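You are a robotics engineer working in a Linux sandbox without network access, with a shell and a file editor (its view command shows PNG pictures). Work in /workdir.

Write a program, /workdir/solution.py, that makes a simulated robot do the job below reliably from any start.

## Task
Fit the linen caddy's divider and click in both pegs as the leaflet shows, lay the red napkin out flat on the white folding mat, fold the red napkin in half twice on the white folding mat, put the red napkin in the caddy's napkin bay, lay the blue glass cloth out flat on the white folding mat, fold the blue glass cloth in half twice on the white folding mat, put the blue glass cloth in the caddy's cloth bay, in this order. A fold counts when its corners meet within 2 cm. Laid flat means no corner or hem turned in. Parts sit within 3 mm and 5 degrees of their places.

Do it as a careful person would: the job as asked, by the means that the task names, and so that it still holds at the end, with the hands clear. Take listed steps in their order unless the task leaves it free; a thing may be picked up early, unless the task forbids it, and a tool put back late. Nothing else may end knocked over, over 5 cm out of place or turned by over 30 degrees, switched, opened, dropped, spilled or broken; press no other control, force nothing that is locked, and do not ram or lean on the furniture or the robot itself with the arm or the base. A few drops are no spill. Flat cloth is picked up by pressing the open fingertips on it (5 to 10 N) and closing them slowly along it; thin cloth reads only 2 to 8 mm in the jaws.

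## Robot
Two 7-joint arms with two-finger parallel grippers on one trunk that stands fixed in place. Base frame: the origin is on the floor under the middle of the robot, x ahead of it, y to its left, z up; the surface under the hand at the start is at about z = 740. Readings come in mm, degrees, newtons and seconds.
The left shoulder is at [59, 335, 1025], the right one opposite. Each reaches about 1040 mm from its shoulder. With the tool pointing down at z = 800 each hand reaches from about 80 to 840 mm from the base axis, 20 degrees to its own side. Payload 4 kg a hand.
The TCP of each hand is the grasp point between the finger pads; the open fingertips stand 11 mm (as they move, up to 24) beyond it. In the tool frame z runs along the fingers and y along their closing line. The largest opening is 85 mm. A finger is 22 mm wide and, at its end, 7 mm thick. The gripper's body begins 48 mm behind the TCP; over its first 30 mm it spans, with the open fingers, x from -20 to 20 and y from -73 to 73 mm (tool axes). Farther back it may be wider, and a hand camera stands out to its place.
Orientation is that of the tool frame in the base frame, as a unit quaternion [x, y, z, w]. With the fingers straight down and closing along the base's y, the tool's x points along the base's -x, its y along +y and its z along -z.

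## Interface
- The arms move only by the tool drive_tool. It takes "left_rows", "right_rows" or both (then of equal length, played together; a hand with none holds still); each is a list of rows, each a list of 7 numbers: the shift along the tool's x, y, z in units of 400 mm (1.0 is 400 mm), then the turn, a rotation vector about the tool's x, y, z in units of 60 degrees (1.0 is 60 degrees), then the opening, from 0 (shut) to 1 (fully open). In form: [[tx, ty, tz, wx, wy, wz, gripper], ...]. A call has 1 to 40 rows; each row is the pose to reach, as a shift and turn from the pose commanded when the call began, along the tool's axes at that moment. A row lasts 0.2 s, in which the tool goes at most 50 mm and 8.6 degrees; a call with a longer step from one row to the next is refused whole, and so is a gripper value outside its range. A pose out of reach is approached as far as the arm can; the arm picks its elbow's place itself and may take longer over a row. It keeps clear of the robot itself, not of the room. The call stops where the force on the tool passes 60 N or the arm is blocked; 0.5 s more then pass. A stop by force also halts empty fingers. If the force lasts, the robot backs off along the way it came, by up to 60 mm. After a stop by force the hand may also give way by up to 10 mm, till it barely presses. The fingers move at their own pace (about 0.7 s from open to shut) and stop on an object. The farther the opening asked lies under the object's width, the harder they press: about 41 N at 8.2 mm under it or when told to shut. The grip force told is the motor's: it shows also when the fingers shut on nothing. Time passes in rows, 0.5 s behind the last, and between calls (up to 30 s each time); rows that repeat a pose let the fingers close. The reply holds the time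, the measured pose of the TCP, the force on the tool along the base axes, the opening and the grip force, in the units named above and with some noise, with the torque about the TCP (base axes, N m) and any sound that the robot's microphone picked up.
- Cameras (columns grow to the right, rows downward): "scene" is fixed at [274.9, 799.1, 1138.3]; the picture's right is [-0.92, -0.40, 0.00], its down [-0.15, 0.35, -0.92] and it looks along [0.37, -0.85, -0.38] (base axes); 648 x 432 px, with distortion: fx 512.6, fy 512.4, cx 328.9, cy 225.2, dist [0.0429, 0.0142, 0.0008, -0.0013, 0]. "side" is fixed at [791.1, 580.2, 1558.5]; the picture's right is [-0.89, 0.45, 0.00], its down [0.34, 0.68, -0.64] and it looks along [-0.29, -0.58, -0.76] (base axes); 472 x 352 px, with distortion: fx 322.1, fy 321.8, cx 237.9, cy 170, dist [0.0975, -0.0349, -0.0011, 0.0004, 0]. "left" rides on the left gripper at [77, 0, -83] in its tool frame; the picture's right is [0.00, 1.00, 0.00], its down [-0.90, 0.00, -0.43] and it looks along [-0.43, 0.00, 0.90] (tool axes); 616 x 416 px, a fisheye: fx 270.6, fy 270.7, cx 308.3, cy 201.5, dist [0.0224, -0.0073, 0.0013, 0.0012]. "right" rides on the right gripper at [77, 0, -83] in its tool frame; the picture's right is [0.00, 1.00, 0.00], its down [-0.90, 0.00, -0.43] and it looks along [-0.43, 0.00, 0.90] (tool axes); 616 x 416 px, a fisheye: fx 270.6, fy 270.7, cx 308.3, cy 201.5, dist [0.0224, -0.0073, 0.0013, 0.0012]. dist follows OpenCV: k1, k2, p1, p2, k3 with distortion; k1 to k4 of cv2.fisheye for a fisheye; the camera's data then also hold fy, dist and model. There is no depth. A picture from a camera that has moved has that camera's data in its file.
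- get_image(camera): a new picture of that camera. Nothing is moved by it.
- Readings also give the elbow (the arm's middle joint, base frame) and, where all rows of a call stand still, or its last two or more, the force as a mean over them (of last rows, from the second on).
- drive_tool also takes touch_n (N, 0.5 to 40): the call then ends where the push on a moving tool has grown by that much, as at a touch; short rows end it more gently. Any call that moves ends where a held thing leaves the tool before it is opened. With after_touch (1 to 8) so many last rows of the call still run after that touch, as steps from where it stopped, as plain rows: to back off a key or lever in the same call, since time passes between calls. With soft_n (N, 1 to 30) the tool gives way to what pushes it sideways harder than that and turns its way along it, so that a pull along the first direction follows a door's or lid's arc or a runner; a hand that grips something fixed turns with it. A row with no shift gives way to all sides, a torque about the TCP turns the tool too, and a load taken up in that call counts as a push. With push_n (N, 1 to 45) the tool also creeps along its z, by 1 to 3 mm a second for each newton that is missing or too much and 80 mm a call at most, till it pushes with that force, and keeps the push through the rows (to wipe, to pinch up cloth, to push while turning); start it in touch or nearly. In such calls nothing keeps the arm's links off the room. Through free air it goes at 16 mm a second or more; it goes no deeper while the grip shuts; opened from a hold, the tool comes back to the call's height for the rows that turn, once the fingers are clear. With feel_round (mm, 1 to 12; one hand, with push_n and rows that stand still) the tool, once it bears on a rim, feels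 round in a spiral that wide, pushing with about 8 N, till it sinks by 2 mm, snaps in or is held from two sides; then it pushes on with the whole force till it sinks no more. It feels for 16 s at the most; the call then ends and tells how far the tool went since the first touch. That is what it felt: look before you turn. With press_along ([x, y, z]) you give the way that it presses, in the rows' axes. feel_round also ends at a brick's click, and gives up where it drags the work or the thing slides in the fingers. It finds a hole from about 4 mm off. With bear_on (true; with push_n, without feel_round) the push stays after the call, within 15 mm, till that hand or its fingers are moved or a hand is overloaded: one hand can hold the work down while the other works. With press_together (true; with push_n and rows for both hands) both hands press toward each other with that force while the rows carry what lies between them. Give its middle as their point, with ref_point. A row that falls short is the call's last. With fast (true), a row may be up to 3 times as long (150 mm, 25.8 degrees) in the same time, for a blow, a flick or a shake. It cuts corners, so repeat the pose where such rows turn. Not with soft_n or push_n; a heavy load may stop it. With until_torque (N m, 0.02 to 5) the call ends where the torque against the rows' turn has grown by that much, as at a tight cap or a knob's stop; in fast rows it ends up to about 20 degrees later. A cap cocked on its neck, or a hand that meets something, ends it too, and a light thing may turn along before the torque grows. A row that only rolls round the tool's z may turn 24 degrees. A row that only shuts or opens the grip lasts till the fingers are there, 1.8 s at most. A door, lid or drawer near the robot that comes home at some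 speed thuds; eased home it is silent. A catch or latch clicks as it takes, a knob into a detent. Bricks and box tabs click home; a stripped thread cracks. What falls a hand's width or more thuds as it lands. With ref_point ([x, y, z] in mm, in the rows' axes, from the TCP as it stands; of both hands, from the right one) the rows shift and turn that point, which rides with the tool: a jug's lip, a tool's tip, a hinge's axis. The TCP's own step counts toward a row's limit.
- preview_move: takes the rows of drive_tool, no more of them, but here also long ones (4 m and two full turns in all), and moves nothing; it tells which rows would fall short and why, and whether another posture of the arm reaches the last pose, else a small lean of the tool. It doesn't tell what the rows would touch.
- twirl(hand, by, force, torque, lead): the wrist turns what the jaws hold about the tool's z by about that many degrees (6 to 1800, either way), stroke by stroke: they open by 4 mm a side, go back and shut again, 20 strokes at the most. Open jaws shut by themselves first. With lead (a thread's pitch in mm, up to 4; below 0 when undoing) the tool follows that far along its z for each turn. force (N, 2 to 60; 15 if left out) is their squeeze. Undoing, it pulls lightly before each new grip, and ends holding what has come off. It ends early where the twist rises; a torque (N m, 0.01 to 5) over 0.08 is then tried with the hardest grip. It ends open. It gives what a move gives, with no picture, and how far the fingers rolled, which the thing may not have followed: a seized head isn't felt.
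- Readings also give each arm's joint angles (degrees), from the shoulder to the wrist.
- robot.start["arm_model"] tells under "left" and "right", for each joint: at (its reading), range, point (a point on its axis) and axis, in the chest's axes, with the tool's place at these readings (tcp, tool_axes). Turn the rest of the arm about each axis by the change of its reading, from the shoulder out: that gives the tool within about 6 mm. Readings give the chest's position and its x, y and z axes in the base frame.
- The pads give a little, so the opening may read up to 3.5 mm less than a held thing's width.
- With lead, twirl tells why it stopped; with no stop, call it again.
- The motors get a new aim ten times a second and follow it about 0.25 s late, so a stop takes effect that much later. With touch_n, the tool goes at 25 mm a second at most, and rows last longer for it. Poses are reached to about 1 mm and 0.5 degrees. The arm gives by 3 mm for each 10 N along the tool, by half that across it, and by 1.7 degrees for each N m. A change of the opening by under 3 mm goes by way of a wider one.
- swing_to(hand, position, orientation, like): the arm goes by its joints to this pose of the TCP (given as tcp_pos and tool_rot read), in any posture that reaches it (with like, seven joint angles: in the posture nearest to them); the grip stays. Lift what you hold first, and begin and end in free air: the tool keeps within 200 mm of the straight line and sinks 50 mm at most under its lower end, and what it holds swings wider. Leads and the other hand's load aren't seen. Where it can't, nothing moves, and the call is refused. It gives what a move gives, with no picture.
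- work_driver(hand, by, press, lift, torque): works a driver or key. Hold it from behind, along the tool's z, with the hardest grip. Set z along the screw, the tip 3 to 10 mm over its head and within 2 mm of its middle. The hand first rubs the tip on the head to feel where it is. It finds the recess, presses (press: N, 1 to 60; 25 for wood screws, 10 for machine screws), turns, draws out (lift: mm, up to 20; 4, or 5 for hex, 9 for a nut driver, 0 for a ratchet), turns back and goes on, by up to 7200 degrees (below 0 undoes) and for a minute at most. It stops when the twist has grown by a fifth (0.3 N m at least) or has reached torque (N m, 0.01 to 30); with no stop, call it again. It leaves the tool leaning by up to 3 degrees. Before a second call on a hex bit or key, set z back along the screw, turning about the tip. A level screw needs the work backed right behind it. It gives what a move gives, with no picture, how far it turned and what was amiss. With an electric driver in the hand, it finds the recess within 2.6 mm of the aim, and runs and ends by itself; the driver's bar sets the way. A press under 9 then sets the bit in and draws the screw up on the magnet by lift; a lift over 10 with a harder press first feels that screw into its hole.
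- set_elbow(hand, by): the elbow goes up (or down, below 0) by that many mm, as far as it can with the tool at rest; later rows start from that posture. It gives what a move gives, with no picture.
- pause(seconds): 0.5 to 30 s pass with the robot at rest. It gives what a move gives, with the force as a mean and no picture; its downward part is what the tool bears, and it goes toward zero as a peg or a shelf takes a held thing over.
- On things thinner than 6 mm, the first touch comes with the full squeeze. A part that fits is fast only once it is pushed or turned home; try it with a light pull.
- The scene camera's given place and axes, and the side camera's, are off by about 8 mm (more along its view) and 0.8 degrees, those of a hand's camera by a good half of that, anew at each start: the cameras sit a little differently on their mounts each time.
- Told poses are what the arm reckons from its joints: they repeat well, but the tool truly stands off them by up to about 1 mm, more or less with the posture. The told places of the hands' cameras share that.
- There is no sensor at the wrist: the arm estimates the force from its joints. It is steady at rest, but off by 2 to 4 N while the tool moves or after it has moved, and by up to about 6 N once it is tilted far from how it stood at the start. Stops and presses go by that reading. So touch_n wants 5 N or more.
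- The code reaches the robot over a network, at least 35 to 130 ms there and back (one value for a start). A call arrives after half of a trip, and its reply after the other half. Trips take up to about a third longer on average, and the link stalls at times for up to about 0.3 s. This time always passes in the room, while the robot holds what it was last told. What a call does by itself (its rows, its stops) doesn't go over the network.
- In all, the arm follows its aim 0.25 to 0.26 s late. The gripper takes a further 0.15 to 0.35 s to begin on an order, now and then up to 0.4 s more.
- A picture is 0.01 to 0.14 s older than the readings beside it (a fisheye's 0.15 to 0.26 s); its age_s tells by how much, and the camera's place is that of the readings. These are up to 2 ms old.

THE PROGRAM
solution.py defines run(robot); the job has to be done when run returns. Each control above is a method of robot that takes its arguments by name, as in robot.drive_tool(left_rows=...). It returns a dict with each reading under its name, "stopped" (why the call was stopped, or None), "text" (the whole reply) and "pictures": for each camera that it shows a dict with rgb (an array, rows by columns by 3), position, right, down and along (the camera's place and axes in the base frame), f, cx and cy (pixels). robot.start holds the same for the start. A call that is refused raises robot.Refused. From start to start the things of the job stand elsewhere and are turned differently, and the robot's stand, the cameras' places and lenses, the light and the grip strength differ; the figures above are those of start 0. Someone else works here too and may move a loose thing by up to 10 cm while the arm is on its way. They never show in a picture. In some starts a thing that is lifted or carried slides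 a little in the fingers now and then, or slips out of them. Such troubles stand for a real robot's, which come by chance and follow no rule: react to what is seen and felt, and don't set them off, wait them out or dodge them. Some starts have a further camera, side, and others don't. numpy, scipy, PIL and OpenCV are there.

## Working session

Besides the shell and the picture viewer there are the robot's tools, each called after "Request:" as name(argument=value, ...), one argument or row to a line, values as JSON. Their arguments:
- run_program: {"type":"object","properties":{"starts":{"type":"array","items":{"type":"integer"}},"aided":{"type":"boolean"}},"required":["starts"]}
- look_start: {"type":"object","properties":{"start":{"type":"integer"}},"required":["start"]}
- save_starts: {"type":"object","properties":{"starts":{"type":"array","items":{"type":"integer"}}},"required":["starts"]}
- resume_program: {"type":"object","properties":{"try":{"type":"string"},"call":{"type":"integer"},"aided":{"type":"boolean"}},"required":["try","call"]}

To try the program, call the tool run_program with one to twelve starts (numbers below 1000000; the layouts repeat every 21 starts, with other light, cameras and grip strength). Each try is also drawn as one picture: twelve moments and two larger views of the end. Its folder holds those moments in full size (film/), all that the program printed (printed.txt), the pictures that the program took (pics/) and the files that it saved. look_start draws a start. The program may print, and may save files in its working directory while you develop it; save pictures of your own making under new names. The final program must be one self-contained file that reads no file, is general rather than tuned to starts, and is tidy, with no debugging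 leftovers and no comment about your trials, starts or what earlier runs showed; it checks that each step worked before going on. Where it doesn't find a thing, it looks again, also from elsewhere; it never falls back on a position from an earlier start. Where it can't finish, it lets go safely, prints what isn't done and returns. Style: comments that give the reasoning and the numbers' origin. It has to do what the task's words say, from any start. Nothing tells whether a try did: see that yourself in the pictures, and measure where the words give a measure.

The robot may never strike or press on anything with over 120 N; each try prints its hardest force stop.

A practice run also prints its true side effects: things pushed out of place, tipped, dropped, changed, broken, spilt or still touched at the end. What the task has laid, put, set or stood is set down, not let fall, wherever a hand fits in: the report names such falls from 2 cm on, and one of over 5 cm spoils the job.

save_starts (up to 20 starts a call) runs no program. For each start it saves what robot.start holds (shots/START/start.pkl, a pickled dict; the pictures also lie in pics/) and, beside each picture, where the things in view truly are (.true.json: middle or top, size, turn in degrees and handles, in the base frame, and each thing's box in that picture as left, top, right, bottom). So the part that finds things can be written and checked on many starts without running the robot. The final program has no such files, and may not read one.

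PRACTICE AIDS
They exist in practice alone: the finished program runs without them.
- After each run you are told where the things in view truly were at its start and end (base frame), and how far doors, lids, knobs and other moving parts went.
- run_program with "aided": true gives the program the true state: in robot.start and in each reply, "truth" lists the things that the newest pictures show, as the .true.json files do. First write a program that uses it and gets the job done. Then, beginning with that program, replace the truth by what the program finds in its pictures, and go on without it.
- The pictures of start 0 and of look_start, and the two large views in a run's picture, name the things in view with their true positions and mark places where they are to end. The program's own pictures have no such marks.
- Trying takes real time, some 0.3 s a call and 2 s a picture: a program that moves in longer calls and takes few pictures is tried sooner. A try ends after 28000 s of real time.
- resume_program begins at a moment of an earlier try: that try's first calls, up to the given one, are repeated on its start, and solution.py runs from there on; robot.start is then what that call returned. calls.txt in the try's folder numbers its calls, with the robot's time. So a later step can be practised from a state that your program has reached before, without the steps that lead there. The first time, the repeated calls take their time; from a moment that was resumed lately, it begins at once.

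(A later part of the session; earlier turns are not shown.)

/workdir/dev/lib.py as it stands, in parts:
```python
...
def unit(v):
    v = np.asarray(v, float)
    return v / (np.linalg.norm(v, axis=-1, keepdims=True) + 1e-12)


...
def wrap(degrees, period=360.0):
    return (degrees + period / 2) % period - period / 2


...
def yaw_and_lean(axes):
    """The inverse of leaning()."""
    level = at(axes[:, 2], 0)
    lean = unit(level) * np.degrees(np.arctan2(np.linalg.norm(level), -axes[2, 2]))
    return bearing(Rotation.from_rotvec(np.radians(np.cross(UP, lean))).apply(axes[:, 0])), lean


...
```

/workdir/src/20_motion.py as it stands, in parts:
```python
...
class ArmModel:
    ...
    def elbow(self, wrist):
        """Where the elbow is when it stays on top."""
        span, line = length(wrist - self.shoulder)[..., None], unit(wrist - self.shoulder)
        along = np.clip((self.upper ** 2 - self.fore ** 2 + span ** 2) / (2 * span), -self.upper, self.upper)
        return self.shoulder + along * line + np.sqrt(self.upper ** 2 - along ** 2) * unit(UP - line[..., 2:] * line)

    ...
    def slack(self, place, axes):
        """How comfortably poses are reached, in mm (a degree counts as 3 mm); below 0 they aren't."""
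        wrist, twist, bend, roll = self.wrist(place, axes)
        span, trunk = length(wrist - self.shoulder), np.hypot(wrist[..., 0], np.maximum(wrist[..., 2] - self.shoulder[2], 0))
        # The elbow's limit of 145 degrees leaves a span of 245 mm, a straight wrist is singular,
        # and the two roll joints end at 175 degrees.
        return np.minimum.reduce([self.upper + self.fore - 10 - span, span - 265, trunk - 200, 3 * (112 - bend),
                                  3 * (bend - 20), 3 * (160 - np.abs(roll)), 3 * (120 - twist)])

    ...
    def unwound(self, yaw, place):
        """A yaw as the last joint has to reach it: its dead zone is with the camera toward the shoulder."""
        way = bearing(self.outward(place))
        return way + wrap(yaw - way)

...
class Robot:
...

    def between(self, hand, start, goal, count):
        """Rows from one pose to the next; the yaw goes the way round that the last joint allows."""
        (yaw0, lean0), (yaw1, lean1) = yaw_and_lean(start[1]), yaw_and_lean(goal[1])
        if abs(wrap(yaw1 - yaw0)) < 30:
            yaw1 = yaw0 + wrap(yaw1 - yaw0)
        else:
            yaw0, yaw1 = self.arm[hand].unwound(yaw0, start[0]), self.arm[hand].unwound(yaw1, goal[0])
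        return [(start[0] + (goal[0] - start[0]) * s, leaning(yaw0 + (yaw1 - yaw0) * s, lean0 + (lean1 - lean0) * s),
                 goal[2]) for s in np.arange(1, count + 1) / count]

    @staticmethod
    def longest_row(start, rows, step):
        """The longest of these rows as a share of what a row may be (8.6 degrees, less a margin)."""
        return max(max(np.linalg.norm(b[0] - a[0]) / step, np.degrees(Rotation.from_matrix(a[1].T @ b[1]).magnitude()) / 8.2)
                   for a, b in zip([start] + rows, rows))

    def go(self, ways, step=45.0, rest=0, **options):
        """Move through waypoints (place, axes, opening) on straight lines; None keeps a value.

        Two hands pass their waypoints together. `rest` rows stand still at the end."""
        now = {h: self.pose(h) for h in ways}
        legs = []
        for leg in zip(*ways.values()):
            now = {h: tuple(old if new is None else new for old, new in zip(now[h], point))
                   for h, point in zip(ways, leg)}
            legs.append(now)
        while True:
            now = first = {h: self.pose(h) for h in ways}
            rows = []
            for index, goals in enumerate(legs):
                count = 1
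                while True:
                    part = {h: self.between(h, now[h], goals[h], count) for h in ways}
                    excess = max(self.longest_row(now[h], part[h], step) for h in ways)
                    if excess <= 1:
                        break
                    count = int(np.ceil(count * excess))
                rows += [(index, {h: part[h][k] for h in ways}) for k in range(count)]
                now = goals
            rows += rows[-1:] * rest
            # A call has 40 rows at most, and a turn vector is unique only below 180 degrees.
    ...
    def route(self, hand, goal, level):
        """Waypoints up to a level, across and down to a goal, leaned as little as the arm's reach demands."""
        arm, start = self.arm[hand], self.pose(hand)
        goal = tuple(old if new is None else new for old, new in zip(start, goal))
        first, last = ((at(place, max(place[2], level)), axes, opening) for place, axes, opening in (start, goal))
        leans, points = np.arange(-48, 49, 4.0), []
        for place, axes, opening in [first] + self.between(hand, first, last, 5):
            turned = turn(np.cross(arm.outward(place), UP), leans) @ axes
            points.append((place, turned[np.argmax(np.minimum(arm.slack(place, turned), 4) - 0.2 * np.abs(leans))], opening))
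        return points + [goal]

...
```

```bash
cd /workdir; cp -r src src_v2; sed -n 110,183p src/40_find.py; cat dev/mk.sh; python3 - <<'E'
import re
def sub(path,a,b,n=1):
    s=open(path).read(); assert a in s,(path,a); open(path,'w').write(s.replace(a,b,n))
m='/workdir/src/20_motion.py'
sub(m,'''    def between(self, hand, start, goal, count):
        """Rows from one pose to the next; the yaw goes the way round that the last joint allows."""
        (yaw0, lean0), (yaw1, lean1) = yaw_and_lean(start[1]), yaw_and_lean(goal[1])
        if abs(wrap(yaw1 - yaw0)) < 30:
            yaw1 = yaw0 + wrap(yaw1 - yaw0)
        else:
            yaw0, yaw1 = self.arm[hand].unwound(yaw0, start[0]), self.arm[hand].unwound(yaw1, goal[0])
''','''    @staticmethod
    def between(start, goal, count, arm=None):
        """Rows from one pose to the next. The yaw goes the short way, or as the last joint of `arm` allows."""
        (yaw0, lean0), (yaw1, lean1) = yaw_and_lean(start[1]), yaw_and_lean(goal[1])
        if arm is None or abs(wrap(yaw1 - yaw0)) < 30:
            yaw1 = yaw0 + wrap(yaw1 - yaw0)
        else:
            yaw0, yaw1 = arm.unwound(yaw0, start[0]), arm.unwound(yaw1, goal[0])
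''')
sub(m,'self.between(h, now[h], goals[h], count)','self.between(now[h], goals[h], count)')
sub(m,'self.between(hand, first, last, 5)','self.between(first, last, 5, arm)')
sub(m,'''        # The elbow's limit of 145 degrees leaves a span of 245 mm, a straight wrist is singular,
        # and the two roll joints end at 175 degrees.
        return np.minimum.reduce([self.upper + self.fore - 10 - span, span - 265, trunk - 200, 3 * (112 - bend),
''','''        ahead = ((self.elbow(wrist) - self.shoulder) * unit((wrist - self.shoulder) * [1, 1, 0])).sum(-1)
        # The elbow's limit of 145 degrees leaves a span of 245 mm, an upright upper arm and a straight
        # wrist are singular, and the two roll joints end at 175 degrees.
        return np.minimum.reduce([self.upper + self.fore - 10 - span, span - 265, trunk - 200, ahead - 50, 3 * (112 - bend),
''')
E
grep -n "between" src/*.py
```

```text
    def __init__(self, red, blue):
        self.x = unit(at(blue - red, 0))
        self.y = np.cross(UP, self.x)
        self.middle = at((red + blue) / 2 - SOCKET_ASIDE * self.y, CADDY_FLOOR)

    def socket(self, colour):
        return at(self.middle + SOCKET_ASIDE * self.y + self.x * SOCKET_ALONG * (1 if colour == 'blue' else -1), CADDY_RIM)

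    def bay(self, colour):
        """Napkins go beside the red socket and cloths beside the blue one, as the floor's lettering says."""
        return self.middle + self.x * BAY_ALONG * (1 if colour == 'blue' else -1)

    def local(self, points):
        return (np.asarray(points) - self.middle) @ np.array([self.x, self.y, UP]).T

    def obstacles(self):
        corners = [self.middle + 194.5 * a * self.x + 97.5 * b * self.y for a, b in ((-1, -1), (1, -1), (1, 1), (-1, 1))]
        return [(corners[k - 1], corners[k], 2, CADDY_RIM) for k in range(4)] + [
            (self.middle - 94 * self.y, self.middle + 94 * self.y, 3, CADDY_FLOOR + 50)] + [
            (self.socket(colour), self.socket(colour), 15, CADDY_RIM + 20) for colour in ('red', 'blue')]


def find_caddy(pictures, centre, half, pegged=()):
    """The best red and blue pair at the sockets' spacing. Open sockets show a hole, pegged ones a cap."""
    pairs = []
    for cam in pictures:
        found = [spots(cam, colour, centre, half, *((CADDY_RIM + 12, 11, False) if colour in pegged else (CADDY_RIM, 4.5, True)))
                 for colour in ('red', 'blue')]
        for (one, red), (other, blue) in itertools.product(*found):
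            miss = abs(np.linalg.norm((blue - red)[:2]) - 2 * SOCKET_ALONG)
            if miss < (12 if pegged else 6):
                pairs.append((min(one, other) - miss / 50, red, blue))
    if not pairs:
        return None
    score, red, blue = max(pairs, key=lambda pair: pair[0])
    print('sockets', round(score, 2), red.round(1), blue.round(1), len(pairs))  #DEV
    return Caddy(red, blue)


def find_divider(pictures, centre, half):
    """The divider standing on its holder, somewhere around a point."""
    steps = np.arange(-half, half + 1, 7)
    seeds = grid(centre[0] + steps, centre[1] + steps, HOLDER_TOP + 25, np.arange(58, 123, 8), 0, 0)
    pose, score = fitted(DIVIDER_SHAPE, pictures, 'grey', seeds, (5, 5, 0, 4, 0, 0), keep=4)
    print('divider', pose.round(1), round(score, 2))  #DEV
    return pose if score > 0.3 else None


def fit_peg(pictures, colour, point, floor=MAT_TOP - 1):
    """A peg near a point: on its stem, on its cap or on its side. Standing wins a near tie."""
    rise = 3.0 if len(pictures) > 1 else 0.0
    fits = [fitted(peg_silhouette, pictures, colour, grid(point[0] + np.arange(-12, 13, 4), point[1] + np.arange(-12, 13, 4),
                                                          floor + height, yaws, pitch, 0), (3, 3, rise, swing, 0, 0), keep)
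            for height, pitch, yaws, swing, keep in ((14, 0, 0, 0, 1), (14, 180, 0, 0, 1),
                                                     (9.7, PEG_LYING, np.arange(0, 360, 30), 15, 3))]
    print('  peg', colour, [(f[0][:5].round().tolist(), round(f[1], 2)) for f in fits])  #DEV
    return max(fits, key=lambda fit: fit[1] + 0.03 * (fit[0][4] == 0))


def find_peg(pictures, colour, centre, half, caddy):
    """The loose peg of a colour. Print, sockets and cloth don't keep a peg's silhouette from all sides."""
    def crowded(place):
        around = place + np.array([radius * heading(a) for radius in (30, 40) for a in range(0, 360, 15)])
        return np.median([np.mean(shown(cam, colour, around) > 0.5) for cam in pictures
                          if shown(cam, colour, place[None])[0] > 0.5] or [1]) > 0.15

    places = []
    for _, place in sorted((spot for cam in pictures for spot in spots(cam, colour, centre, half, TABLE + 17, 9, False)),
                           key=lambda spot: -spot[0]):
        if all(np.linalg.norm((place - other)[:2]) > 22 for other in places + [caddy.socket(colour)]) and not crowded(place):
            places.append(place)
    fits = [fit_peg(pictures, colour, place) for place in places[:4]]
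    pose, score = max(fits, key=lambda fit: fit[1], default=(None, 0))
    return pose if score > 0.45 else None
#!/bin/bash
# mk.sh experiment.py -> solution.py (library + dev helpers + experiment); also dev/lib.py
cd /workdir
cat src/[1-8]*.py dev/devhead.py > dev/lib.py
[ -n "$1" ] && cat dev/lib.py "$1" > solution.py && python3 -m py_compile solution.py
exit 0
src/20_motion.py:151:        """The room between the two arms at these poses."""
src/20_motion.py:189:    def between(start, goal, count, arm=None):
src/20_motion.py:221:                    part = {h: self.between(now[h], goals[h], count) for h in ways}
src/20_motion.py:254:        for place, axes, opening in [first] + self.between(first, last, 5, arm):
src/70_outline.py:36:        """How far the outline between two of its points strays from the straight line."""
src/75_hands.py:12:CORNER = (42, 4)  # width and outside that stand 15 mm of a corner up between the pads
src/80_cloth.py:16:        # The closing line turns the short way until it is square to the line between the hands.
src/80_cloth.py:41:            # Cameras that face each other need 230 mm between the hands.
src/80_cloth.py:51:    """Move the hands apart until the cloth between them is taut. Returns their span."""
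src/80_cloth.py:81:    """Lift the cloth by two pinches, pull it taut between them and lay it out on the mat."""
src/85_fold.py:55:    """A pinch on the edge between two corners, `along` mm from the first."""
```

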